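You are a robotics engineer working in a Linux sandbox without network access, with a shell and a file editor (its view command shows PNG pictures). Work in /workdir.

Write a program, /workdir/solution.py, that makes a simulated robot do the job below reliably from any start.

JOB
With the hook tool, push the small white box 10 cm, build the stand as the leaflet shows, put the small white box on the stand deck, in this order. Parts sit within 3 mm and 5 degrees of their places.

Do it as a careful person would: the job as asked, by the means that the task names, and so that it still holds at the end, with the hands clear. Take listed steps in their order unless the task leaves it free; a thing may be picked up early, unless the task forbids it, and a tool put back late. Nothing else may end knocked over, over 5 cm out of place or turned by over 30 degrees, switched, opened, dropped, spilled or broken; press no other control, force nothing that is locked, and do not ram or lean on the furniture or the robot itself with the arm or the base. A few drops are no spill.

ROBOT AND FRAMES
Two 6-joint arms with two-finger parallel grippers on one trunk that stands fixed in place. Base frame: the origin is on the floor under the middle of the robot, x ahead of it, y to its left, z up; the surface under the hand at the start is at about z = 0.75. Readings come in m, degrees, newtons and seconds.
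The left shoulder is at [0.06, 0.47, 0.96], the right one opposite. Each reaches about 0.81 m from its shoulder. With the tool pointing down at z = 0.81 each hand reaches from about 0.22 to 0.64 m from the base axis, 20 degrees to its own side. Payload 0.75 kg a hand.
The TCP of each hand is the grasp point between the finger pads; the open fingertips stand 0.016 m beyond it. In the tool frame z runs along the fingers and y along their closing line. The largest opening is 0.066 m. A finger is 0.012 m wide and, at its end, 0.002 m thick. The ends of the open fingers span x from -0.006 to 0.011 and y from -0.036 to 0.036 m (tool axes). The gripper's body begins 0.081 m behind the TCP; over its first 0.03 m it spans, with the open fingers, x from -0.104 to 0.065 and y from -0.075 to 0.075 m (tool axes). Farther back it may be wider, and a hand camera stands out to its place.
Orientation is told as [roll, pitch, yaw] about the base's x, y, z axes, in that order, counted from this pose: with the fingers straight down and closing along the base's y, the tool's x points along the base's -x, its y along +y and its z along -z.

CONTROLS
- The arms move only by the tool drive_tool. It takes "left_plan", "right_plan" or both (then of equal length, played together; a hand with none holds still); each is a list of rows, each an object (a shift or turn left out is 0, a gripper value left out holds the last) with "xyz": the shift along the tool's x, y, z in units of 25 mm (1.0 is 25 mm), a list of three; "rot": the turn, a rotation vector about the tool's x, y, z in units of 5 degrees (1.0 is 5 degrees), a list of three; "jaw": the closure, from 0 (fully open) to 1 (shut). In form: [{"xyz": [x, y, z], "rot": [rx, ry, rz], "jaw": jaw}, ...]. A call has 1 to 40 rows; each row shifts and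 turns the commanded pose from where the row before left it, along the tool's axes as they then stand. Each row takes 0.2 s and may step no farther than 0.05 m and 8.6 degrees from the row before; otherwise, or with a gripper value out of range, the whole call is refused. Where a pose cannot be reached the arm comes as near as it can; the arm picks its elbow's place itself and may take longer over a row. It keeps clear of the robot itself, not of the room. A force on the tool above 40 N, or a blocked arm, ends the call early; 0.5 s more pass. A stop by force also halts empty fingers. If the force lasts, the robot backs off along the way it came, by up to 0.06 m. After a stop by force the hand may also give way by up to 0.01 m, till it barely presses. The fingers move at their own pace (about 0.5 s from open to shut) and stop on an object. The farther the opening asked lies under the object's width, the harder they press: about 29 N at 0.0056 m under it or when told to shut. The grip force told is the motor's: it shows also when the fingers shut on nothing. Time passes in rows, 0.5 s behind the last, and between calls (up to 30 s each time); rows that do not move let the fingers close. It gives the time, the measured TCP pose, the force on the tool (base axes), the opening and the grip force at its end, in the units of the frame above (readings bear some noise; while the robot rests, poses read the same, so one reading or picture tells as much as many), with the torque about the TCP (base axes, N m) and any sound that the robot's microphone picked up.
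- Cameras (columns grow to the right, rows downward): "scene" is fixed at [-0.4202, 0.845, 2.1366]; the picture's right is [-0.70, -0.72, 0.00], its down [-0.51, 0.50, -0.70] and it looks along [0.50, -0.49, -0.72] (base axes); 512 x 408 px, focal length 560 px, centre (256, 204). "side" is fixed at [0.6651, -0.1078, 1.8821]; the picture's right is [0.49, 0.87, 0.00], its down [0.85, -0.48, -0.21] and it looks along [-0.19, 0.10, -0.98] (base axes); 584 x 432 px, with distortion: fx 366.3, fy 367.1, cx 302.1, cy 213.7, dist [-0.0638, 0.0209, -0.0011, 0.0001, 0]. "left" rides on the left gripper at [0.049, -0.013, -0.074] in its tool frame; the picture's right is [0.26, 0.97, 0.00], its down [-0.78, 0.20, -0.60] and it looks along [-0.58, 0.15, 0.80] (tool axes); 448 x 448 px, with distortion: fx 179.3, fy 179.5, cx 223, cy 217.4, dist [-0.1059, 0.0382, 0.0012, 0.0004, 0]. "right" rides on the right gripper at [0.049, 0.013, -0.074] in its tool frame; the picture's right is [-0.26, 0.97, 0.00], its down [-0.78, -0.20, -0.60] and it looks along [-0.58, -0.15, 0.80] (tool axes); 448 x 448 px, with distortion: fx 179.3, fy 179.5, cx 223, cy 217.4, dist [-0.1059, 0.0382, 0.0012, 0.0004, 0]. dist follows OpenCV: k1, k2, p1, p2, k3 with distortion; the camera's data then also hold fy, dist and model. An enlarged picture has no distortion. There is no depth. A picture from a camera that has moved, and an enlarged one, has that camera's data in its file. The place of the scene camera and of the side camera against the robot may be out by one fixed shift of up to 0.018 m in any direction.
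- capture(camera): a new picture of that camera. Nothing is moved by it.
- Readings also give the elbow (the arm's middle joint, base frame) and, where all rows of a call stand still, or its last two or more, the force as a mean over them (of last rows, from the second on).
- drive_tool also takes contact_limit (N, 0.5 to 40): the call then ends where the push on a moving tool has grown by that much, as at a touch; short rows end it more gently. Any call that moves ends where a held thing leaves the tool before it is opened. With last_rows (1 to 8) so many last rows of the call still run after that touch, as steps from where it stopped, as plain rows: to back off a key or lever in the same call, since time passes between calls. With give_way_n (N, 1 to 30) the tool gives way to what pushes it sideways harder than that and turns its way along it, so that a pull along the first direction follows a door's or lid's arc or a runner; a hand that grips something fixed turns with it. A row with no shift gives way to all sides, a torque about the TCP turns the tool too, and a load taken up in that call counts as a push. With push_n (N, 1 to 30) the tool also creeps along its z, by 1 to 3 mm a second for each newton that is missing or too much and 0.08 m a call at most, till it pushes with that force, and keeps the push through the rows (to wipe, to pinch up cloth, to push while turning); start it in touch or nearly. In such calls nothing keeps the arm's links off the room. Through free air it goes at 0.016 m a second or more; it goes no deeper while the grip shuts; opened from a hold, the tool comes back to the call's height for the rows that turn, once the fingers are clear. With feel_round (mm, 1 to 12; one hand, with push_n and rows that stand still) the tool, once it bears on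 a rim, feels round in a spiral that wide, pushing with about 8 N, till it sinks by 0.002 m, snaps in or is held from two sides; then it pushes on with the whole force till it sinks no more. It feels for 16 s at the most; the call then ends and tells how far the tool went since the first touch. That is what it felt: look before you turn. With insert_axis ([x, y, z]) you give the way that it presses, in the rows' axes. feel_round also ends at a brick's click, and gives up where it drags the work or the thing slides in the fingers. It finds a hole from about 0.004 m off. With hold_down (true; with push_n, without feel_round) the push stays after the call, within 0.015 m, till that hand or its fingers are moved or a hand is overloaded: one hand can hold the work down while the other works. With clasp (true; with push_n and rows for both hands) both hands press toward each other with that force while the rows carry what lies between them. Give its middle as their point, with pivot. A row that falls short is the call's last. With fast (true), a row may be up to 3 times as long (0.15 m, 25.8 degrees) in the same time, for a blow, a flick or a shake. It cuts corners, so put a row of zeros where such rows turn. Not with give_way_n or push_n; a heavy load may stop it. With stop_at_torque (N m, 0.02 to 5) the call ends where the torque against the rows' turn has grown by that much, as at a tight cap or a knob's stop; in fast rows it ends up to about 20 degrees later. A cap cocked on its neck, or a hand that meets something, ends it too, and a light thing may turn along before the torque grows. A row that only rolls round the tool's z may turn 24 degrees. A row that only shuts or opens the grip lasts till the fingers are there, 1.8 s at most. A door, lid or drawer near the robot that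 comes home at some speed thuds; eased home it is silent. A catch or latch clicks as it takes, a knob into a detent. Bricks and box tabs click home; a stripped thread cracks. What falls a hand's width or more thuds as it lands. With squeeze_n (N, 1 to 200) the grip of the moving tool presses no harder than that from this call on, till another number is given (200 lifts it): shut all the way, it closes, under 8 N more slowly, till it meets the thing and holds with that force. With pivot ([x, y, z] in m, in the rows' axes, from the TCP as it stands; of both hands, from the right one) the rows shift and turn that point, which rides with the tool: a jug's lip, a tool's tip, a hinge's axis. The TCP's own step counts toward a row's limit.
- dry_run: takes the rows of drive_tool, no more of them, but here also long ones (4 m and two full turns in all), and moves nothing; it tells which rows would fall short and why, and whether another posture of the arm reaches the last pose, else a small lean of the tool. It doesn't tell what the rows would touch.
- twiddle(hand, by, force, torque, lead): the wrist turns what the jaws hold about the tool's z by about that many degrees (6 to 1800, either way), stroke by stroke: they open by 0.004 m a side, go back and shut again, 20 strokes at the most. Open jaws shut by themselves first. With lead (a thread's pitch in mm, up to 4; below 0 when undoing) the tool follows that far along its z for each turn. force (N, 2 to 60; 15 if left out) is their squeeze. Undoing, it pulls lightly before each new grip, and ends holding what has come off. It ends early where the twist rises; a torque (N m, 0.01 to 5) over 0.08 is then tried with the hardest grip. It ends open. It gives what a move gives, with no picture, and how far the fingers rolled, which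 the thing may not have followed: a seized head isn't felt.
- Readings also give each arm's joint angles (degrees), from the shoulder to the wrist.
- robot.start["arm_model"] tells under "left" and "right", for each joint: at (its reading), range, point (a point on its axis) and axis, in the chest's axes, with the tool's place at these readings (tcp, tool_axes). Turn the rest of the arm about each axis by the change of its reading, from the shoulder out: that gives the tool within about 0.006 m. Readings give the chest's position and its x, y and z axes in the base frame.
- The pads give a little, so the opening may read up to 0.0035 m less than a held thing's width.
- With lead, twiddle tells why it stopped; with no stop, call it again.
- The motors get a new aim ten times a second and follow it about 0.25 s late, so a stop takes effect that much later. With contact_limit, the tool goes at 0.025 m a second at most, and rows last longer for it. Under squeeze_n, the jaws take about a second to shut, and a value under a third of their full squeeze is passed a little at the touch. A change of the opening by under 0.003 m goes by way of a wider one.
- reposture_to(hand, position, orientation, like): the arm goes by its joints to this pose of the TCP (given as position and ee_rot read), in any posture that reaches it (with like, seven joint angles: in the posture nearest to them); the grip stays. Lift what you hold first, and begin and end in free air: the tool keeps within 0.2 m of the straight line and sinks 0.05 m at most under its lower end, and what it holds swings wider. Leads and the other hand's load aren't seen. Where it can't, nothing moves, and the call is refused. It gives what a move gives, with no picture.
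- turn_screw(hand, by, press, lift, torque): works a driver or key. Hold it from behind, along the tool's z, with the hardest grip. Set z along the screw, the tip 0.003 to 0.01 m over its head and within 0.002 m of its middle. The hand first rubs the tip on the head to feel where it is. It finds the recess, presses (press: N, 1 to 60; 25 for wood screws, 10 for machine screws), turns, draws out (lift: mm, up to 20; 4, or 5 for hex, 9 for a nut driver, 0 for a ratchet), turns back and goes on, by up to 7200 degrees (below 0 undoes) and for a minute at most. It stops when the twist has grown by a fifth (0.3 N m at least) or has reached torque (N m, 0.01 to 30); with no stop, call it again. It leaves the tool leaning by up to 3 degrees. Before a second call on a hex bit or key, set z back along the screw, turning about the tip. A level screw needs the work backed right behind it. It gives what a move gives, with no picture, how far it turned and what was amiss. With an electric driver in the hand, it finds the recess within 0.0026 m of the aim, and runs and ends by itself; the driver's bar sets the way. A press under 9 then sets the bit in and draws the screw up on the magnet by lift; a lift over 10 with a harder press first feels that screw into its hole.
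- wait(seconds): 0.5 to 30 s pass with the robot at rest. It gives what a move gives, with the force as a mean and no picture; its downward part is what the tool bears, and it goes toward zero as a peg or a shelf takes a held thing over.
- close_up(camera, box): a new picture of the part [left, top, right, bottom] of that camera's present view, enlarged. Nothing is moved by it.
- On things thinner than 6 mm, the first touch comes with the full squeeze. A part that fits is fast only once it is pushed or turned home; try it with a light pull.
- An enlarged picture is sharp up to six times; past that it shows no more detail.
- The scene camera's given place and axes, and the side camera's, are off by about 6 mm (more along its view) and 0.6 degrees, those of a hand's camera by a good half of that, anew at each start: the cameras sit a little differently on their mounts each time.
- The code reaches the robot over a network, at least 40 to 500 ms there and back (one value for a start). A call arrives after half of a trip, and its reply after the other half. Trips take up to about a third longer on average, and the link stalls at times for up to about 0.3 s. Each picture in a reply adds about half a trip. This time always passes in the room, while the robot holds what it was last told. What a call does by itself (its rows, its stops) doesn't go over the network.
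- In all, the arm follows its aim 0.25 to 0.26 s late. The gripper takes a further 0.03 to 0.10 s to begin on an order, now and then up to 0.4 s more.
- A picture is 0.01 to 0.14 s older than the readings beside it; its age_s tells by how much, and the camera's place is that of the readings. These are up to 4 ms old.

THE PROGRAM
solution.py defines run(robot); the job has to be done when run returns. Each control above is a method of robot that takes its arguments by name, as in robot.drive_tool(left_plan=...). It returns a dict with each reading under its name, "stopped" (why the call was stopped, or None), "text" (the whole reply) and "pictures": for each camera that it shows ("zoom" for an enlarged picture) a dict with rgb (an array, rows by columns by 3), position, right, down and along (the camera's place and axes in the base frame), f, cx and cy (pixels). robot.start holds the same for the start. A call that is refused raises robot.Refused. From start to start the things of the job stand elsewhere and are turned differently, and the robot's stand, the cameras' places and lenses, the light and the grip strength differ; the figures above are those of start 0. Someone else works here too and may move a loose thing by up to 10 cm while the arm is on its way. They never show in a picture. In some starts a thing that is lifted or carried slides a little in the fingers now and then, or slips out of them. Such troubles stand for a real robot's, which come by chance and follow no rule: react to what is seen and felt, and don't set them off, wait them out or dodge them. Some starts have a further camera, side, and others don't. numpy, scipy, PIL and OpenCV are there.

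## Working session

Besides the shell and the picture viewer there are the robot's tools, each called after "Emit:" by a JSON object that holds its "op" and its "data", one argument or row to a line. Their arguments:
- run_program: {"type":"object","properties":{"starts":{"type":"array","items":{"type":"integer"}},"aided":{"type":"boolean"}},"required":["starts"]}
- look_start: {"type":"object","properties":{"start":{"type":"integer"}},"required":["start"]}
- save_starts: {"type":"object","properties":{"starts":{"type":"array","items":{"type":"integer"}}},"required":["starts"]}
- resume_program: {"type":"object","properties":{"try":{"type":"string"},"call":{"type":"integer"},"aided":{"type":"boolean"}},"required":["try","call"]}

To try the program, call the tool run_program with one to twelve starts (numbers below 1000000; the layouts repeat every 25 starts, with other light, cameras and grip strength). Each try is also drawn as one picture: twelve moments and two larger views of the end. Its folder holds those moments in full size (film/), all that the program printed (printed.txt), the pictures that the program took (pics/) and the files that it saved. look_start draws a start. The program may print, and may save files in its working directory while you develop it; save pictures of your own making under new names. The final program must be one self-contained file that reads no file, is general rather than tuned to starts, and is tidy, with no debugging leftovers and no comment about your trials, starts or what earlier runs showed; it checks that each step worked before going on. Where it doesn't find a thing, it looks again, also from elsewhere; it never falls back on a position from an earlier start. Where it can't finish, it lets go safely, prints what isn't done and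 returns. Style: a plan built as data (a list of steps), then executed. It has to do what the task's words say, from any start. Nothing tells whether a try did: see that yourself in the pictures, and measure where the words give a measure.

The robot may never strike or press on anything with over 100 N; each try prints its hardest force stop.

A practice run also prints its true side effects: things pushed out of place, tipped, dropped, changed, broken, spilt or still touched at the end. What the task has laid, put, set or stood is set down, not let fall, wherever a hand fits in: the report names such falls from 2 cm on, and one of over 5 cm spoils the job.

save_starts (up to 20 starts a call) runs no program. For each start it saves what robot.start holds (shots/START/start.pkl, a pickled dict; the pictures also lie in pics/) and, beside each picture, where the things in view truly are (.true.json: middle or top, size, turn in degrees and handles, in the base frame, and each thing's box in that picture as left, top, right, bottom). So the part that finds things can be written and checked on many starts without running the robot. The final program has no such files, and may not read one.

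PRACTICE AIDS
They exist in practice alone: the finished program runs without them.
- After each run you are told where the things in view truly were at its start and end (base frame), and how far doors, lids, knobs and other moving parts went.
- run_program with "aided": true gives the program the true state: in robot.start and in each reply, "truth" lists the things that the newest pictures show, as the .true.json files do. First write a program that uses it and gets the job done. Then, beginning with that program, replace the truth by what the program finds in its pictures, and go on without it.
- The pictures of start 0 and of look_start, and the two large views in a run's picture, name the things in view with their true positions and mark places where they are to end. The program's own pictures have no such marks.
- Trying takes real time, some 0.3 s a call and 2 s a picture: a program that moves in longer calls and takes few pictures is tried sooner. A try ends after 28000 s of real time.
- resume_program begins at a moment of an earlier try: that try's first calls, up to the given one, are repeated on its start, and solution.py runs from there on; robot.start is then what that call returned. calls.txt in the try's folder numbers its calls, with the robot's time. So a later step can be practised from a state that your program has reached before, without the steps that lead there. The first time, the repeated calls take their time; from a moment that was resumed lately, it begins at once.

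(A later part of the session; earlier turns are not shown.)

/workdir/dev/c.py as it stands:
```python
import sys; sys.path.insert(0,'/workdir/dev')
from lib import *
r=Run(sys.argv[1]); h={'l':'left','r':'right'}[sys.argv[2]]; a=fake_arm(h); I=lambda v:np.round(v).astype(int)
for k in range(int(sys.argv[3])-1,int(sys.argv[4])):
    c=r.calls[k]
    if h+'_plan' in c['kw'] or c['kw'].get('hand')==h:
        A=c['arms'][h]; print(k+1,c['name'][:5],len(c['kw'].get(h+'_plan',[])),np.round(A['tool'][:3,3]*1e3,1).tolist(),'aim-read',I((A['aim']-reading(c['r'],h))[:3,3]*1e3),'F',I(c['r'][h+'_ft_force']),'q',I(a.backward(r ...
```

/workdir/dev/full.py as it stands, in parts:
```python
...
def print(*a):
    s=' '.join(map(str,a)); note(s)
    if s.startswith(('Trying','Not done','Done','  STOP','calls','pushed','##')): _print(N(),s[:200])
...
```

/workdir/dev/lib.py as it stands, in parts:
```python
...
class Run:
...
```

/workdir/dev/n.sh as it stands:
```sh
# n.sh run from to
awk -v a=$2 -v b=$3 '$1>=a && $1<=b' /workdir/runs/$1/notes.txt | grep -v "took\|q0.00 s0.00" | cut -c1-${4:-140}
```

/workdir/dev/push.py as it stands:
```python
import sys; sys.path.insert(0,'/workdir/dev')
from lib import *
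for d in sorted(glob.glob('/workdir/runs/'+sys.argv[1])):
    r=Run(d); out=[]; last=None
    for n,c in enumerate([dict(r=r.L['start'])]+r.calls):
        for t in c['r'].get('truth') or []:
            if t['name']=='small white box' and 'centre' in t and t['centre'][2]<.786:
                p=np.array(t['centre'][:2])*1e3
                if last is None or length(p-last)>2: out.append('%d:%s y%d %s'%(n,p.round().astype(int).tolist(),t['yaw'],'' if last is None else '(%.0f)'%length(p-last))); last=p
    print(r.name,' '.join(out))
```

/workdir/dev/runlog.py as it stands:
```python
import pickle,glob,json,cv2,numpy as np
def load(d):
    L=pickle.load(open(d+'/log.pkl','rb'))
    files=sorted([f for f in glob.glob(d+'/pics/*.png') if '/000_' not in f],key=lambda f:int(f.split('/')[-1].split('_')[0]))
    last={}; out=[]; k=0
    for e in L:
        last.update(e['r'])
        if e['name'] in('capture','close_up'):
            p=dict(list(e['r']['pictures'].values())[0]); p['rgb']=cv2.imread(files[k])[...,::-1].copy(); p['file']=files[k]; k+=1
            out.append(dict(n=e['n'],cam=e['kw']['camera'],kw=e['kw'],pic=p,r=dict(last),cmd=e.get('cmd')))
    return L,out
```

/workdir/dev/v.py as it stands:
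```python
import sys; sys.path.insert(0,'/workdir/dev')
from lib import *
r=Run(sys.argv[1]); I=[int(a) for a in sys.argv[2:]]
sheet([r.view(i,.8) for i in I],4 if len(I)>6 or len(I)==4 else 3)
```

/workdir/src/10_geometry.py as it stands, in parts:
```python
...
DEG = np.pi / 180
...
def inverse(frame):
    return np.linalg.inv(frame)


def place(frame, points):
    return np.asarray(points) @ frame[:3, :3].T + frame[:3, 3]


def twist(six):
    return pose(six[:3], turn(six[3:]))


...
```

```bash
cd /workdir && python - <<'E'
import cv2,numpy as np
a=cv2.imread('runs/024_start112/pics/000_side.png'); b=cv2.imread('runs/024_start112/film/06_457s.png')
a=cv2.resize(a,None,fx=1.6,fy=1.6); b=cv2.resize(b,(int(b.shape[1]*a.shape[0]/b.shape[0]),a.shape[0]))
cv2.imwrite('/tmp/a.png',np.hstack([a,b]))
E
python dev/c.py 024_start112 l 147 192; sed -n 60,100p dev/lib.py
```

```text
148 drive 40 [520.4, 573.4, 1115.3] aim-read [  83  -22 -198] F [18  3  4] q [ 12  29  38   1 113 -51] w39.2
149 drive 24 [602.6, 549.5, 910.9] aim-read [1 2 6] F [4 1 4] q [ 12  49  43 -11  94   5] w39.5
150 repos 0 [602.5, 549.6, 910.6] aim-read [1 2 7] F [3 0 4] q [ 12  49  43 -11  94   5] w39.5
161 drive 33 [340.6, 424.1, 1039.2] aim-read [-2 -1  9] F [14  1  3] q [ -2 -11 107 -11  90   3] w39.4
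162 repos 0 [340.4, 424.0, 1039.0] aim-read [-2 -1  9] F [13  1  2] q [ -2 -11 107 -11  89   3] w39.4
164 drive 25 [589.8, 548.0, 911.3] aim-read [ 6  2 11] F [-20  -5  -3] q [ 12  38  63 -12  78   8] w39.4
165 repos 0 [590.8, 548.4, 911.6] aim-read [ 5  2 11] F [-21  -6  -3] q [ 12  38  62 -12  78   8] w39.4
168 drive 10 [589.3, 547.7, 843.6] aim-read [3 0 7] F [-1  1  3] q [ 12  42  68 -11  68   9] w39.4
169 repos 0 [589.9, 547.4, 834.3] aim-read [3 1 7] F [ 1 -1  3] q [ 12  43  68 -11  67  10] w39.4
171 repos 0 [589.7, 547.6, 833.8] aim-read [ 9  2 32] F [  4   1 -10] q [ 12  43  68 -11  67   9] w39.4
173 drive 34 [466.5, 531.7, 836.9] aim-read [ 6  2 18] F [16  3 -7] q [ 13  22 106 -13  51  15] w39.4
174 repos 0 [466.5, 532.1, 836.9] aim-read [ 6  2 18] F [15  3 -6] q [ 13  21 106 -13  51  15] w39.4
176 drive 5 [481.2, 533.9, 837.0] aim-read [ 6 -1  7] F [-13  -3   0] q [ 13  24 102 -13  53  15] w39.4
177 drive 10 [480.3, 534.3, 904.6] aim-read [ 6  1 24] F [  0   0 -11] q [ 13  18  97 -12  64  12] w39.4
179 drive 40 [644.1, 348.0, 864.4] aim-read [ -3 -26 -47] F [-8  3  0] q [ -19   56   39   21   82 -105] w39.4
180 drive 8 [637.2, 323.6, 807.6] aim-read [ 4 -2 10] F [-3  0  2] q [ -21   59   45   21   74 -108] w39.4
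181 repos 0 [637.1, 323.6, 807.3] aim-read [ 4 -2 10] F [-4  1  2] q [ -21   59   45   21   74 -108] w39.4
183 drive 7 [636.8, 323.8, 789.9] aim-read [10 -4 35] F [ 27 -11  -8] q [ -21   59   48   23   69 -111] w39.4
184 repos 0 [637.0, 324.1, 788.4] aim-read [10 -4 34] F [ 27 -10  -8] q [ -21   59   49   23   69 -111] w39.4
186 repos 0 [637.6, 323.9, 789.4] aim-read [12 -4 38] F [ 3 -1 -9] q [ -21   59   49   23   69 -111] w39.4
188 repos 0 [640.2, 323.2, 793.9] aim-read [10 -3 35] F [-6  3 -8] q [ -21   59   48   23   69 -111] w39.4
190 repos 0 [639.0, 323.3, 793.2] aim-read [ 8 -3 31] F [ 24 -10  -7] q [ -21   59   48   23   69 -111] w39.4
192 drive 8 [638.2, 323.3, 786.6] aim-read [ 3 -1  5] F [ 4 -3  7] q [ -21   59   49   23   68 -111] w39.4
            if i in f['pics'] and f['name']!='?' and f['quality']>=last.get(f['name'],f)['quality']-.03: last[f['name']]=f
        return draw(p,[(shape_of(n),f['pose']) for n,f in last.items()],z,gamma,'%d c%d %s '%(i,p.e['n'],p.e['side'][0])+' '.join('%s %.2f'%(n[:5],f['quality']) for n,f in last.items()))
    def truth(s,name): return [t for t in s.L['start']['truth'] if t['name']==name and 'centre' in t]
def shape_of(n):
    n=n.split()[0]
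    return post_shape(n) if n in PINS else globals().get(n.upper(),LEG)
def fake_arm(side):
    a=Arm.__new__(Arm); a.side=side; a.sign=1 if side=='left' else -1; a.shoulder=np.array([.06,.47*a.sign,.96]); a.offsets=np.zeros(6); return a
def reading(r,h): return pose(r[h+'_position'],explib.rpy(r[h+'_ee_rot']))
def jlog(r,h,lo,hi):
    a=fake_arm(h); prev=None; F=lambda v:' '.join('%5.2f'%x for x in v)
    for k,c in enumerate(r.calls):
        if h+'_position' not in c['r']: continue
        q=a.backward(reading(c['r'],h))/DEG; m=a.backward(c['arms'][h]['aim'])/DEG
        if lo<=k+1<=hi: print(k+1,'%2d'%len(c['kw'].get(h+'_plan',[])),'dq',F(np.clip(q-prev,-9,9)),'| lag',F(m-q),'| q',np.round(q).astype(int) if k+1==lo else '',c['r'][h+'_ft_force'])
        prev=q
def plot(rows,out='/tmp/a.png',W=1500,H=150,xs=None):
    im=np.full((H*len(rows),W,3),255,np.uint8)
    for k,(name,series,lo,hi) in enumerate(rows):
        n=len(series[0]); fy=lambda v:(k*H+(hi-np.clip(v,lo,hi))/(hi-lo)*(H-1)); fx=lambda i:i*(W-1)/max(n-1,1)
        for i in range(0,n,10): cv2.line(im,(int(fx(i)),k*H),(int(fx(i)),k*H+H),(230,230,230)); k==0 and cv2.putText(im,str(i),(int(fx(i)),H-4),0,.35,(0,0,0))
        cv2.line(im,(0,int(fy(0))),(W,int(fy(0))),(200,200,200)); cv2.line(im,(0,k*H),(W,k*H),(0,0,0))
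        for s,c in zip(series,[(200,0,0),(0,0,220),(0,150,0),(0,0,0)]):
            P=np.c_[fx(np.arange(n)),fy(np.array(s))].astype(np.int32); cv2.polylines(im,[P],False,c,1,cv2.LINE_AA); [cv2.circle(im,tuple(map(int,p)),2,c,-1) for p in P]
        cv2.putText(im,'%s [%g,%g]'%(name,lo,hi),(4,k*H+14),0,.45,(0,0,0))
    cv2.imwrite(out,im)

def vis(pic,shape,T):
    o=pic.outline(shape,T); m=pic.shows(place(T,o[0])); return [c[m] for c in o]
def tp(t,dz=None): return flat(*t['centre'][:2],t['yaw']*DEG,t['foot_top_z'][0] if dz is None else t['centre'][2]+dz)
```

View /tmp/a.png

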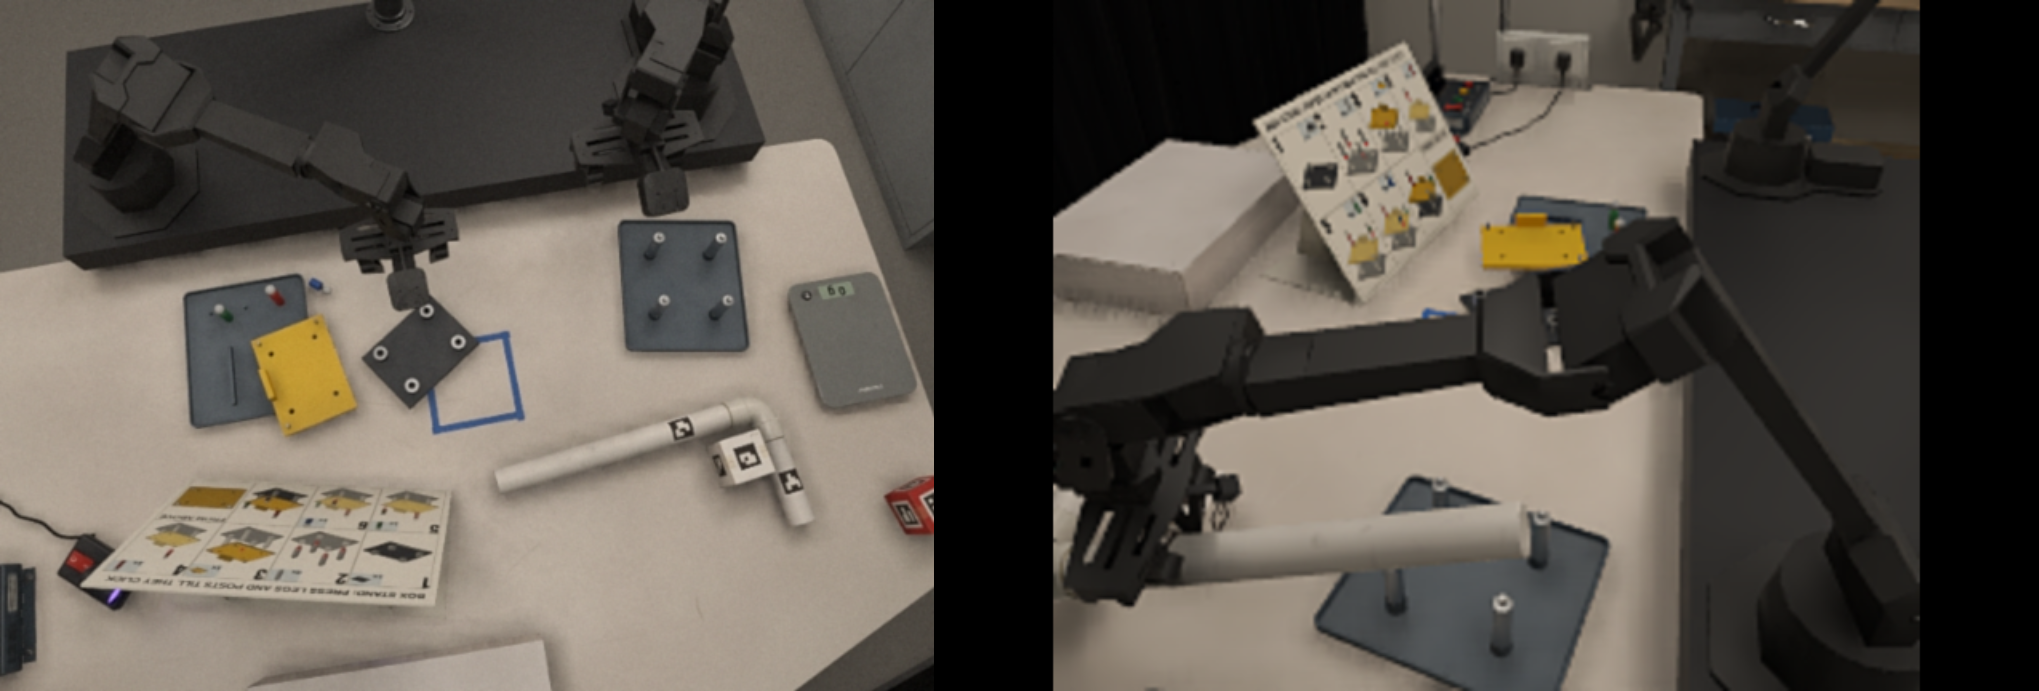

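```bash
cd /workdir && cat runs/024_start112/pics/000_side.json; python - <<'E'
import sys; sys.path.insert(0,'dev')
from lib import *
import json
d=json.load(open('runs/024_start112/pics/000_side.json'))
R=np.array([d['right'],d['down'],d['along']]).T
K=np.array([[d['f'],0,d['cx']],[0,d.get('fy',d['f']),d['cy']],[0,0,1]])
def at(u,v,z):
    n=cv2.undistortPoints(np.array([[[u/1.6,v/1.6]]],float),K,np.array(d.get('dist',[0]*5),float))[0,0]
    r=R@np.r_[n,1]; return d['position']+r*(z-d['position'][2])/r[2]
print('red',at(915,505,.785),'white',at(748,456,.818),'edge',at(830,142,.75),at(930,400,.75),at(930,590,.75),at(800,690,.75))
E
grep -n "thud" runs/024_start112/notes.txt; sed -n 176,182p runs/024_start112/calls.txt | cut -c1-200; python dev/v.py 024_start112 40 41 44 45 46 47 48 49 50 51 52 53
```

```text
{"position": [0.7407, 0.0011, 1.8234], "right": [0.1798, 0.9837, 0.0], "down": [0.943, -0.1724, -0.2848], "along": [-0.2801, 0.0512, -0.9586], "f": 419.9, "cx": 302.1, "cy": 213.7, "fy": 420.9, "dist": [-0.0638, 0.0209, -0.0011, 0.0001, 0], "model": "radial", "age_s": 0.084}red [0.82 0.66 0.79] white [0.69 0.41 0.82] edge [0.16 0.77 0.75] [0.66 0.77 0.75] [0.94 0.67 0.75] [1.04 0.42 0.75]
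64:179   TEXT 179 heard: thud, thud
176 475.9 s drive_tool
177 478.4 s drive_tool
178 478.5 s close_up
179 489.4 s drive_tool
180 491.6 s drive_tool
181 492.4 s reposture_to
182 492.4 s close_up
```

View /tmp/a.png

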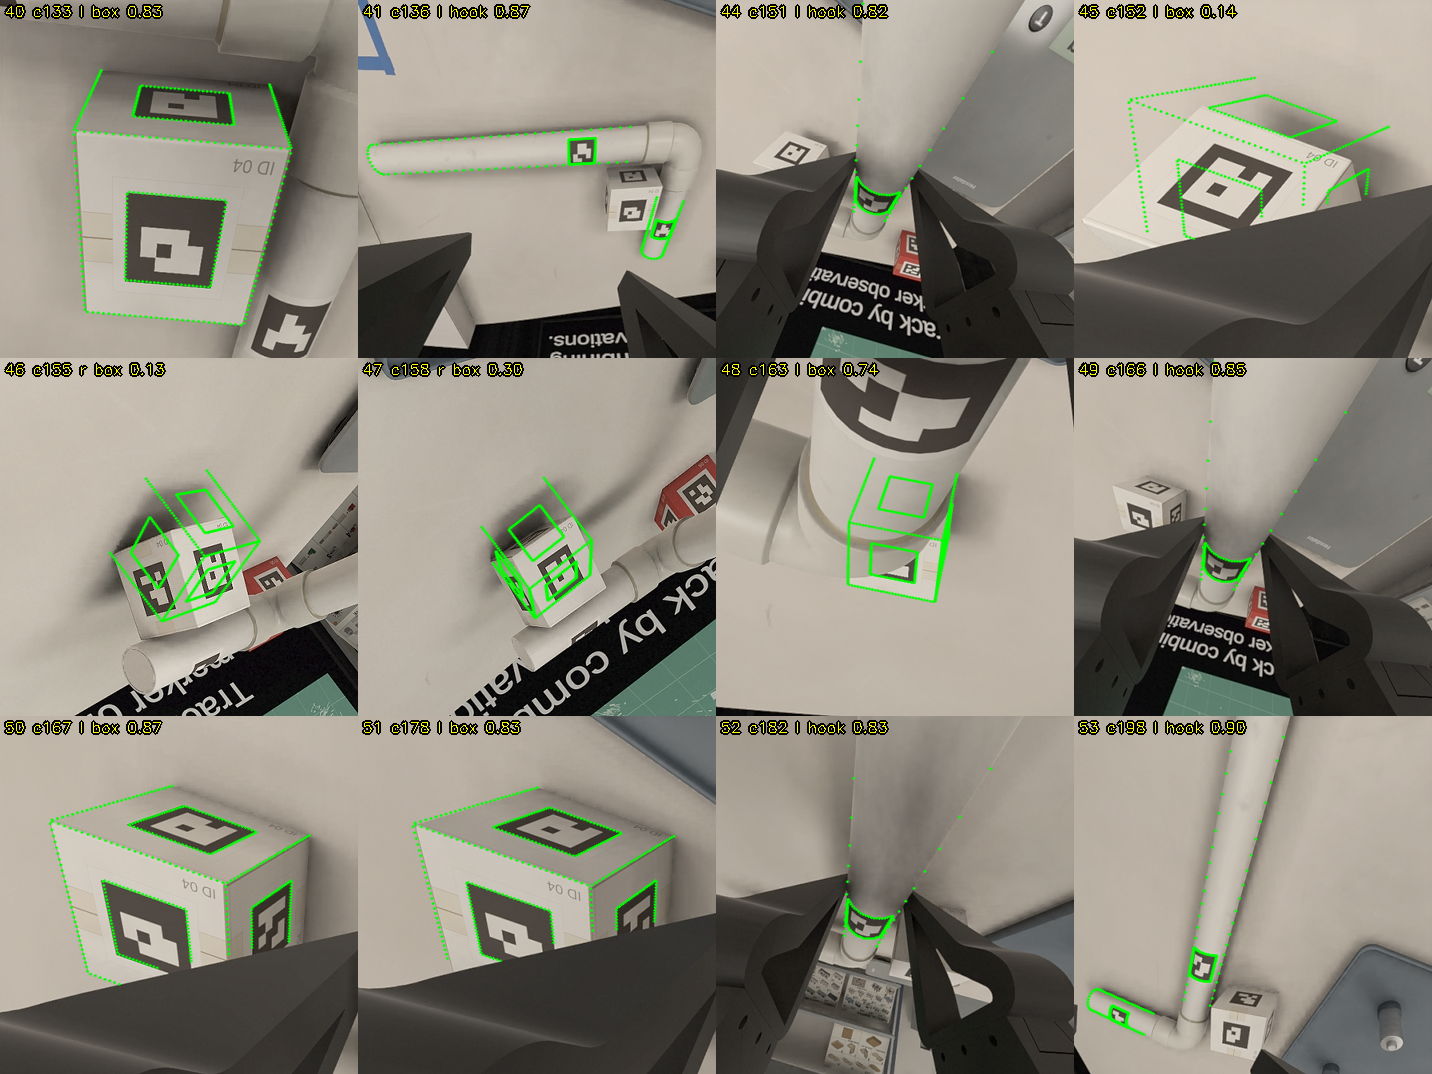

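```bash
cd /workdir && cat > dev/sweep.py <<'E'
import sys; sys.path.insert(0,'/workdir/dev')
from lib import *
def aims(r,n,h):
    """commanded poses of the rows of call n (1-based), from the reading before"""
    c=r.calls[n-1]; rows=c['kw'].get(h+'_plan',[]); T=r.calls[n-2]['arms'][h]['tool']; out=[]
    for row in rows:
        T=T@twist(np.r_[np.array(row.get('xyz',(0,0,0)))*.025,np.array(row.get('rot',(0,0,0)))*5*DEG]); out.append(T)
    return out
if __name__=='__main__':
    r=Run(sys.argv[1]); st=r.L['states'][int(sys.argv[2])]; hold=st['arms'][0][5]
    for n in map(int,sys.argv[3:]):
        for k,T in enumerate(aims(r,n,'left')):
            if k%3: continue
            H=T@hold; print(n,k,'tool',T[:3,3]*1e3//1,'elbow',H[:3,3]*1e3//1,'tip',place(H,(0,.19,0))*1e3//1,'end',place(H,(.44,0,0))*1e3//1)
E
python dev/sweep.py 024_start112 178 149 179
```

```text
149 0 tool [520.00 570.00 1115.00] elbow [585.00 700.00 1052.00] tip [747.00 606.00 1019.00] end [398.00 327.00 1192.00]
149 3 tool [519.00 560.00 1115.00] elbow [610.00 670.00 1046.00] tip [748.00 542.00 1018.00] end [348.00 353.00 1204.00]
149 6 tool [517.00 545.00 1116.00] elbow [640.00 611.00 1042.00] tip [727.00 443.00 1028.00] end [286.00 416.00 1215.00]
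149 9 tool [524.00 533.00 1092.00] elbow [662.00 548.00 1015.00] tip [688.00 360.00 1019.00] end [265.00 497.00 1198.00]
149 12 tool [561.00 544.00 1021.00] elbow [699.00 560.00 944.00] tip [726.00 372.00 947.00] end [303.00 507.00 1127.00]
149 15 tool [584.00 551.00 962.00] elbow [722.00 567.00 885.00] tip [749.00 379.00 888.00] end [325.00 513.00 1067.00]
149 18 tool [596.00 555.00 919.00] elbow [733.00 571.00 842.00] tip [760.00 383.00 845.00] end [337.00 517.00 1024.00]
149 21 tool [601.00 557.00 895.00] elbow [738.00 573.00 818.00] tip [765.00 385.00 820.00] end [342.00 519.00 1000.00]
179 0 tool [476.00 533.00 885.00] elbow [620.00 548.00 820.00] tip [643.00 359.00 821.00] end [208.00 499.00 968.00]
179 3 tool [479.00 536.00 885.00] elbow [622.00 554.00 819.00] tip [649.00 366.00 819.00] end [212.00 494.00 969.00]
179 6 tool [487.00 542.00 883.00] elbow [627.00 573.00 815.00] tip [668.00 387.00 811.00] end [226.00 479.00 971.00]
179 9 tool [500.00 553.00 881.00] elbow [633.00 603.00 811.00] tip [697.00 424.00 799.00] end [251.00 455.00 972.00]
179 12 tool [516.00 567.00 877.00] elbow [637.00 642.00 807.00] tip [730.00 478.00 785.00] end [290.00 425.00 968.00]
179 15 tool [535.00 585.00 872.00] elbow [636.00 688.00 806.00] tip [760.00 548.00 772.00] end [346.00 393.00 957.00]
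179 18 tool [554.00 605.00 866.00] elbow [627.00 734.00 809.00] tip [780.00 632.00 764.00] end [419.00 367.00 935.00]
179 21 tool [573.00 626.00 860.00] elbow [608.00 775.00 815.00] tip [784.00 721.00 767.00] end [506.00 356.00 903.00]
179 24 tool [589.00 648.00 853.00] elbow [583.00 804.00 824.00] tip [768.00 807.00 781.00] end [600.00 366.00 868.00]
179 27 tool [603.00 668.00 846.00] elbow [554.00 818.00 831.00] tip [732.00 877.00 803.00] end [692.00 400.00 837.00]
179 30 tool [625.00 636.00 842.00] elbow [562.00 781.00 832.00] tip [735.00 858.00 818.00] end [740.00 379.00 824.00]
179 33 tool [648.00 525.00 842.00] elbow [614.00 679.00 831.00] tip [799.00 722.00 816.00] end [713.00 250.00 827.00]
179 36 tool [652.00 426.00 844.00] elbow [643.00 584.00 830.00] tip [832.00 596.00 815.00] end [671.00 145.00 831.00]
179 39 tool [643.00 348.00 845.00] elbow [655.00 506.00 831.00] tip [844.00 493.00 816.00] end [625.00 67.00 836.00]
```

```bash
cd /workdir && python - <<'E'
import sys; sys.path.insert(0,'dev')
from lib import *
r=Run('024_start112'); hold=r.L['states'][178]['arms'][0][5]
for n in (150,165,171,174,177):
    T=r.calls[n-1]['arms']['left']['tool']; H=T@hold
    print(n,'tool',T[:3,3]*1e3//1,'elbow',H[:3,3]*1e3//1,'tip',place(H,(0,.19,0))*1e3//1,'end',place(H,(.44,0,0))*1e3//1)
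for f in r.fits:
    if f['pics'][0] in (43,44) and f['name']=='hook':
        h=inverse(r.pics[f['pics'][0]]['tool'])@f['pose']; H=r.calls[149]['arms']['left']['tool']@h; print(f['pics'],f['quality'],'elbow',H[:3,3]*1e3//1,'tip',place(H,(0,.19,0))*1e3//1)
E
bash dev/n.sh 024_start104 125 235 170
```

```text
150 tool [602.00 549.00 910.00] elbow [741.00 563.00 836.00] tip [765.00 375.00 839.00] end [340.00 515.00 1010.00]
165 tool [590.00 548.00 911.00] elbow [738.00 563.00 856.00] tip [762.00 374.00 859.00] end [318.00 512.00 975.00]
171 tool [589.00 547.00 833.00] elbow [736.00 564.00 776.00] tip [761.00 376.00 776.00] end [318.00 509.00 901.00]
174 tool [466.00 532.00 836.00] elbow [613.00 548.00 780.00] tip [637.00 359.00 779.00] end [194.00 495.00 903.00]
177 tool [480.00 534.00 904.00] elbow [626.00 549.00 846.00] tip [650.00 361.00 846.00] end [209.00 498.00 974.00]
[43] 0.8532110091743119 elbow [746.00 564.00 856.00] tip [768.00 375.00 856.00]
[43] 0.8532110091743119 elbow [746.00 564.00 856.00] tip [768.00 375.00 856.00]
[44] 0.8181818181818182 elbow [740.00 564.00 834.00] tip [763.00 375.00 833.00]
[44] 0.7818181818181819 elbow [740.00 563.00 833.00] tip [764.00 375.00 833.00]
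[44] 0.8181818181818182 elbow [740.00 564.00 834.00] tip [763.00 375.00 833.00]
[44] 0.7818181818181819 elbow [740.00 564.00 833.00] tip [764.00 375.00 833.00]
[44] 0.8181818181818182 elbow [740.00 564.00 834.00] tip [763.00 375.00 833.00]
[44] 0.7818181818181819 elbow [740.00 564.00 833.00] tip [764.00 375.00 833.00]
[44] 0.8181818181818182 elbow [740.00 564.00 834.00] tip [763.00 375.00 833.00]
[44] 0.7818181818181819 elbow [740.00 564.00 833.00] tip [764.00 375.00 833.00]
[44] 0.8181818181818182 elbow [740.00 564.00 834.00] tip [763.00 375.00 833.00]
[44] 0.7818181818181819 elbow [740.00 564.00 833.00] tip [764.00 375.00 833.00]
[44] 0.7818181818181819 elbow [740.00 563.00 834.00] tip [763.00 375.00 833.00]
[44] 0.7818181818181819 elbow [740.00 564.00 833.00] tip [764.00 375.00 834.00]
[44] 0.8090909090909091 elbow [740.00 564.00 834.00] tip [762.00 375.00 831.00]
[44] 0.7818181818181819 elbow [740.00 564.00 834.00] tip [764.00 375.00 834.00]
[44] 0.8181818181818182 elbow [740.00 564.00 834.00] tip [763.00 375.00 834.00]
[44] 0.7818181818181819 elbow [740.00 563.00 833.00] tip [764.00 375.00 833.00]
[44] 0.8181818181818182 elbow [740.00 564.00 834.00] tip [763.00 375.00 833.00]
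[44] 0.7818181818181819 elbow [740.00 563.00 833.00] tip [764.00 375.00 833.00]
126 p38 seek tray at [380.0 -380.0]: 0
129 p39 seek tray at [270.0 -500.0]: 0
132 p40 seek tray at [500.0 -500.0]: 0
135 p41 seek tray at [270.0 -250.0]: 1
138 p42 sight r tray q0.95 s0.82 ok at [356.6 -209.2 749.7] [-0.1 0.1 81.5] d[1.0 1.7 -0.3] 
141 p43 seek red post at [320.0 -240.0]: 2
144 p44 sight r red post q0.97 s1.00 ok at [289.5 -139.7 753.3] [-0.3 -0.3 0.0] d[-0.0 -12.0 5.0] 
147 p45 seek green post at [320.0 -240.0]: 0
150 p46 seek green post at [270.0 -250.0]: 0
153 p47 seek green post at [500.0 -250.0]: 0
156 p48 seek green post at [270.0 0.0]: 2
161 p49 sight l green post q0.89 s1.00 ok at [215.0 92.8 746.2] [0.8 0.0 -0.1] d[2.9 -6.3 -4.3] 
166 p50 seek blue post at [320.0 -240.0]: 0
169 p51 seek blue post at [270.0 -250.0]: 2
172 p52 sight r blue post q0.87 s1.00 ok at [264.8 -377.5 747.3] [-0.6 -0.7 0.0] d[2.4 3.6 0.8] 
172 == push the box with the hook (546 s)
177 p53 sight l box q0.82 s1.00 ok at [768.1 453.1 749.5] [-0.3 -0.1 -13.2] d[-0.0 0.1 0.3] 
180 p54 sight l hook q0.85 s0.96 ok at [609.8 574.2 777.6] [-1.4 1.8 -80.8] d[1.4 0.2 -0.5] 
180 take hook l41 leeway 14
184 p55 sight l hook q0.93 s0.40 ok at [607.8 574.4 774.6] [-1.4 0.6 -80.7] d[-1.9 0.3 -3.0] 
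188 settle 1 nudges, miss [0.2 -0.4 -0.1 0.2 0.1 0.1]
191 p56 hold l hook q0.82 w39.2 [0.7 0.2 -1.5 2.1 0.8 -0.0] 
194 p57 hold l hook q0.77 w39.2 [1.6 -0.1 -1.7 1.0 0.7 -0.5] 
195 p58 sight l box q0.69 s0.71 ok at [769.2 452.6 750.4] [-0.2 -0.2 -12.3] d[1.1 -0.5 0.9] 
198 settle 1 nudges, miss [-1.2 -1.1 -2.8 0.2 -0.3 0.1]
207 settle 4 nudges, miss [-1.4 -0.7 -0.6 0.4 -0.7 -0.0]
210 p59 sight l box q0.90 s0.64 ok at [667.2 391.1 750.6] [-0.1 -0.2 -17.2] d[-11.9 -3.7 0.3] 
210 pushed 119.1
210 == lay the hook down (635 s)
213 p60 hold l hook q0.80 w39.2 [-1.4 0.2 4.4 0.2 1.1 -0.3] 
218 settle 2 nudges, miss [-0.5 0.1 0.6 0.0 -0.2 0.2]
219 release hook at [544.3 573.2 778.0] [-1.5 1.4 -80.4] w39.2
225 p61 sight l hook q0.85 s0.90 ok at [544.5 574.0 777.4] [-1.0 1.3 -80.4] d[0.2 0.8 -0.6] 
225 == draw the base within reach (664 s)
228 p62 sight l base q0.90 s1.00 ok at [406.9 166.8 750.1] [-0.1 0.2 76.3] d[0.3 -0.5 0.1] 
228 take base l66 leeway 8
233 p63 sight l base q0.88 s0.72 ok at [406.8 167.3 750.2] [-0.3 -0.1 76.3] d[-0.2 0.4 0.1] 
```

```bash
cd /workdir && bash dev/n.sh 024_start104 655 860 150
```

```text
656 p152 sight r deck q0.86 s0.57 ok at [316.2 31.4 831.7] [-0.1 0.1 -93.3] d[0.2 0.6 -0.8] 
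657 p153 sight r blue post q0.97 s1.00 ok at [261.5 -39.8 839.7] [0.3 -0.1 176.5] d[-0.6 -0.4 -1.3] 
657 sits blue post True dz 0.2 xy 0.6
657 == see that the deck still sits (1512 s)
660 p154 sight r deck q0.95 s0.68 ok at [315.3 31.8 832.5] [0.0 -0.0 -93.3] d[-0.9 0.4 0.8] 
660 sits deck True dz 0.8 xy 205.0
660 == put the box on the deck (1516 s)
665 p155 sight l box q0.83 s1.00 ok at [667.0 390.9 750.3] [-0.2 -0.1 -17.3] d[-0.2 -0.2 -0.3] 
666 p156 sight l box q0.82 s1.00 ok at [666.8 390.9 750.1] [-0.3 -0.1 -17.4] d[-0.3 0.0 -0.2] 
666 take box l0 leeway 6
670 p157 sight l box q0.83 s1.00 ok at [666.1 391.1 749.2] [-0.1 -0.3 -17.1] d[-0.7 0.2 -0.9] 
674 settle 1 nudges, miss [0.9 0.2 -0.4 -0.0 -0.1 -0.0]
679 p158 hold l box q0.79 w60.6 [-0.8 0.8 -3.9 0.3 22.2 0.7] 
679 Trying to put the box on the deck: the box has swivelled in the fingers.
681   STOP 681 stopped in row 11 (left hand): the held thing left the tool; the commanded pose is now the measured one
685 Trying to put the box on the deck: the box has left the fingers.
685 release box at [311.0 30.3 919.3] [0.1 0.0 176.5] w0.0
694 p159 seek box at [311.0 30.4]: 0
697 p160 seek box at [270.0 0.0]: 1
700 p161 sight l box q0.25 s0.40 NO at [308.0 -11.7 749.2] [-8.9 2.8 179.2] d[-0.2 2.4 0.9] 
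703 p162 seek box at [500.0 0.0]: 0
706 p163 seek box at [270.0 250.0]: 0
711 p164 seek box at [270.0 -250.0]: 0
716 p165 seek box at [500.0 250.0]: 0
721 p166 seek box at [500.0 -250.0]: 0
724 p167 seek box at [730.0 0.0]: 0
729 p168 seek box at [270.0 500.0]: 0
732 p169 seek box at [730.0 250.0]: 0
735 p170 seek box at [311.0 30.4]: 0
738 p171 seek box at [270.0 0.0]: 0
741 p172 seek box at [500.0 0.0]: 1
744 p173 sight l box q0.19 s0.15 NO at [350.0 70.1 766.4] [-4.4 11.3 -172.0] d[10.5 -2.7 -0.8] 
747 p174 seek box at [270.0 250.0]: 0
752 p175 seek box at [270.0 -250.0]: 0
757 p176 seek box at [500.0 250.0]: 0
762 p177 seek box at [500.0 -250.0]: 0
765 p178 seek box at [730.0 0.0]: 0
770 p179 seek box at [270.0 500.0]: 0
773 p180 seek box at [730.0 250.0]: 0
773 Trying to put the box on the deck: the box is nowhere to be seen.
776 p181 seek box at [311.0 30.4]: 2
779 p182 sight l box q0.39 s0.66 NO at [350.7 78.1 759.2] [-2.7 4.7 174.5] d[3.9 3.2 -2.7] 
782 p183 sight l box q0.12 s1.00 NO at [445.2 111.6 753.7] [5.8 -4.1 178.3] d[-7.7 -4.0 3.8] 
785 p184 seek box at [270.0 0.0]: 1
788 p185 sight l box q0.31 s0.53 NO at [274.2 42.0 760.1] [3.3 -5.2 174.2] d[-15.3 0.5 -1.0] 
791 p186 seek box at [500.0 0.0]: 0
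794 p187 seek box at [270.0 250.0]: 0
799 p188 seek box at [270.0 -250.0]: 0
804 p189 seek box at [500.0 250.0]: 0
809 p190 seek box at [500.0 -250.0]: 0
812 p191 seek box at [730.0 0.0]: 0
817 p192 seek box at [270.0 500.0]: 0
820 p193 seek box at [730.0 250.0]: 1
823 p194 sight l box q0.83 s1.00 ok at [689.7 401.4 749.3] [0.4 -0.2 -165.1] d[-1.3 -0.2 3.3] 
824 p195 sight l box q0.83 s1.00 ok at [689.7 401.1 748.9] [0.5 -0.3 -165.3] d[-0.0 -0.2 -0.4] 
825 p196 sight l box q0.84 s1.00 ok at [689.5 401.3 748.7] [0.4 -0.3 -165.1] d[-0.2 0.1 -0.1] 
825 take box l1 leeway 11
830 p197 sight l box q0.86 s1.00 ok at [690.5 400.8 748.8] [0.8 1.7 -164.4] d[0.9 -0.4 0.0] 
834 settle 1 nudges, miss [0.7 -0.5 -0.2 0.1 0.0 0.1]
839 p198 hold l box q0.73 w61.1 [-4.1 1.1 -2.8 0.3 -0.7 1.9] 
843 p199 hold l box q0.78 w61.1 [0.2 -0.0 -0.1 -0.3 0.5 -0.3] 
844 p200 sight l deck q0.97 s0.32 ok at [316.0 31.0 832.2] [-0.1 -1.1 -93.2] d[0.7 -0.7 -0.3] 
847 p201 hold l box q0.81 w61.1 [0.2 0.0 -0.1 0.1 0.2 0.2] 
850 settle 1 nudges, miss [0.2 0.4 -0.7 -0.2 -0.1 0.1]
851 release box at [313.5 31.0 840.3] [1.1 0.2 176.7] w61.1
856 p202 sight l deck q0.78 s0.40 ok at [315.5 31.7 832.3] [0.7 -0.1 -92.9] d[-0.5 0.6 0.1] 
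857 p203 sight l box q0.86 s1.00 ok at [314.6 31.1 839.4] [-0.0 1.0 177.0] d[1.8 -0.3 -1.0] 
857 sits box True dz 1.2 xy 3.4
857 == put the hook back (2087 s)
860 p204 sight l hook q0.93 s0.98 ok at [543.2 573.7 777.3] [-1.5 1.1 -80.3] d[-1.3 -0.3 -0.0] 
860 take hook l13 leeway 27
```

```bash
cd /workdir && python dev/c.py 024_start104 l 196 209; python dev/c.py 024_start104 l 672 684; python dev/push.py '0[12]*' 2>&1 | tail -32; python dev/v.py 024_start104 157 158 198 58 59 169
```

```text
196 drive 10 [653.7, 513.7, 818.2] aim-read [ 4 -2  8] F [2 1 4] q [  6  53  52  -6  65 -26] w39.2
197 repos 0 [654.5, 512.7, 809.1] aim-read [ 3 -1  7] F [5 2 4] q [  6  54  52  -6  64 -26] w39.2
199 drive 38 [536.0, 438.1, 805.3] aim-read [ 9 -2 27] F [19  0 -9] q [ -3  32  96  -6  42 -32] w39.2
200 repos 0 [535.7, 438.1, 805.7] aim-read [12 -2 29] F [ -1   1 -11] q [ -3  32  96  -6  42 -32] w39.2
202 repos 0 [536.7, 437.2, 807.6] aim-read [11 -2 29] F [  2   0 -12] q [ -3  31  95  -6  43 -32] w39.2
204 repos 0 [536.0, 436.8, 808.5] aim-read [11  1 28] F [  2   0 -12] q [ -3  31  95  -6  43 -32] w39.2
206 repos 0 [536.3, 437.1, 809.7] aim-read [12  0 29] F [ -1   0 -12] q [ -3  31  95  -6  43 -32] w39.2
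208 drive 5 [551.2, 445.0, 814.8] aim-read [7 1 9] F [-7  0  2] q [ -2  33  91  -6  45 -31] w39.4
209 drive 11 [553.0, 445.8, 885.4] aim-read [ 7  0 30] F [  2   1 -12] q [ -2  27  86  -5  57 -33] w39.2
672 drive 10 [727.1, 373.9, 802.1] aim-read [ 3 -3 10] F [8 0 4] q [  -7   59   48   -8   41 -164] w65.4
673 repos 0 [727.5, 372.7, 798.2] aim-read [ 4 -3 10] F [-26   3   3] q [  -7   60   48   -8   41 -164] w65.4
675 repos 0 [708.0, 377.6, 785.0] aim-read [ 9  1 37] F [27 -4 -8] q [  -7   56   58  -10   35 -162] w65.4
677 drive 5 [706.9, 378.5, 785.4] aim-read [10  0 36] F [ 1 -1 -2] q [  -7   56   58  -10   35 -162] w61.1
678 drive 11 [707.4, 378.6, 816.1] aim-read [ 8 -1 37] F [27 -3 -6] q [  -7   53   58   -9   38 -163] w60.6
680 drive 11 [706.5, 378.8, 841.7] aim-read [ 8 -1 42] F [  2   0 -10] q [  -7   51   56   -8   42 -164] w60.6
681 drive 40 [707.9, 378.9, 933.5] aim-read [-450 -349   20] F [ 2 -1  6] q [  -7   46   48   -7   55 -165] w49.0
682 repos 0 [706.3, 379.2, 924.5] aim-read [2 0 9] F [-26   2  -3] q [  -7   46   48   -7   55 -165] w34.9
683 drive 40 [264.5, 30.9, 985.4] aim-read [ -1   2 -29] F [  6 -11   5] q [-63  30  62  -7  91 -58] w0.0
684 drive 6 [263.5, 32.4, 953.3] aim-read [0 0 4] F [-4  5  0] q [-63  30  68  -7  85 -58] w0.0
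018_start32 0:[734, 319] y-80  157:[632, 302] y-80 (103)
018_start33 0:[702, 343] y-124  157:[623, 279] y-138 (102) 652:[622, 277] y-138 (2)
018_start34 0:[728, 272] y-59  157:[629, 246] y-74 (102)
018_start35 0:[750, 354] y-115  160:[650, 372] y-101 (102) 163:[647, 372] y-101 (3) 178:[643, 373] y-101 (4)
018_start37 0:[691, 420] y-83  156:[587, 408] y-83 (105)
018_start38 0:[730, 286] y-72  167:[634, 253] y-71 (102)
018_start39 0:[754, 388] y-69  165:[653, 352] y-70 (107)
019_start41 0:[442, 222] y135  221:[519, 146] y135 (108)
019_start43 0:[684, 392] y-126  169:[625, 307] y-126 (103) 184:[631, 304] y-122 (7)
019_start44 0:[712, 293] y-78  155:[621, 239] y-63 (106) 158:[619, 238] y-63 (2) 634:[620, 240] y-63 (2) 635:[616, 251] y-74 (12) 636:[617, 259] y-80 (8) 637:[621, 263] y-86 (6)
019_start45 0:[745, 339] y-74  180:[637, 341] y-89 (108)
019_start47 0:[724, 303] y-114  173:[622, 315] y-99 (103) 176:[619, 316] y-99 (3)
019_start48 0:[682, 265] y-86  206:[675, 371] y-86 (106) 612:[677, 372] y-86 (2)
019_start49 0:[717, 246] y-71  155:[610, 245] y-87 (107)
019_start50 0:[500, 175] y-61  184:[411, 122] y-59 (104) 185:[409, 121] y-59 (2) 218:[403, 128] y-67 (9)
019_start52 0:[705, 267] y-101  158:[604, 287] y-101 (103) 638:[602, 288] y-101 (2)
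019_start53 0:[554, 174] y46  191:[463, 121] y33 (105)
019_start61 0:[406, 204] y-106  164:[510, 205] y-91 (104) 572:[512, 204] y-91 (2)
019_start67 0:[732, 417] y-88  156:[629, 414] y-88 (103)
020_start50 0:[500, 175] y-61  178:[397, 187] y-90 (104)
020_start51 0:[453, 190] y93  164:[351, 184] y94 (102) 177:[348, 207] y95 (23)
020_start54 0:[774, 447] y-104  284:[680, 403] y-73 (104)
020_start55 0:[705, 349] y-74  168:[609, 319] y-72 (101) 183:[606, 318] y-72 (3)
020_start65 0:[761, 348] y-96  182:[656, 328] y-81 (107)
020_start71 0:[715, 405] y-85  157:[608, 398] y-86 (107) 622:[602, 407] y-106 (11)
Traceback (most recent call last):
  File "/workdir/dev/push.py", line 4, in <module>
    r=Run(d); out=[]; last=None
  File "/workdir/dev/lib.py", line 51, in __init__
    s.L=pickle.load(open(d+'/log.pkl','rb')); s.calls,s.pics,s.fits=s.L['calls'],s.L['pics'],s.L['fits']
                    ~~~~^^^^^^^^^^^^^^^^^^^
FileNotFoundError: [Errno 2] No such file or directory: '/workdir/runs/021_start100/log.pkl'
```

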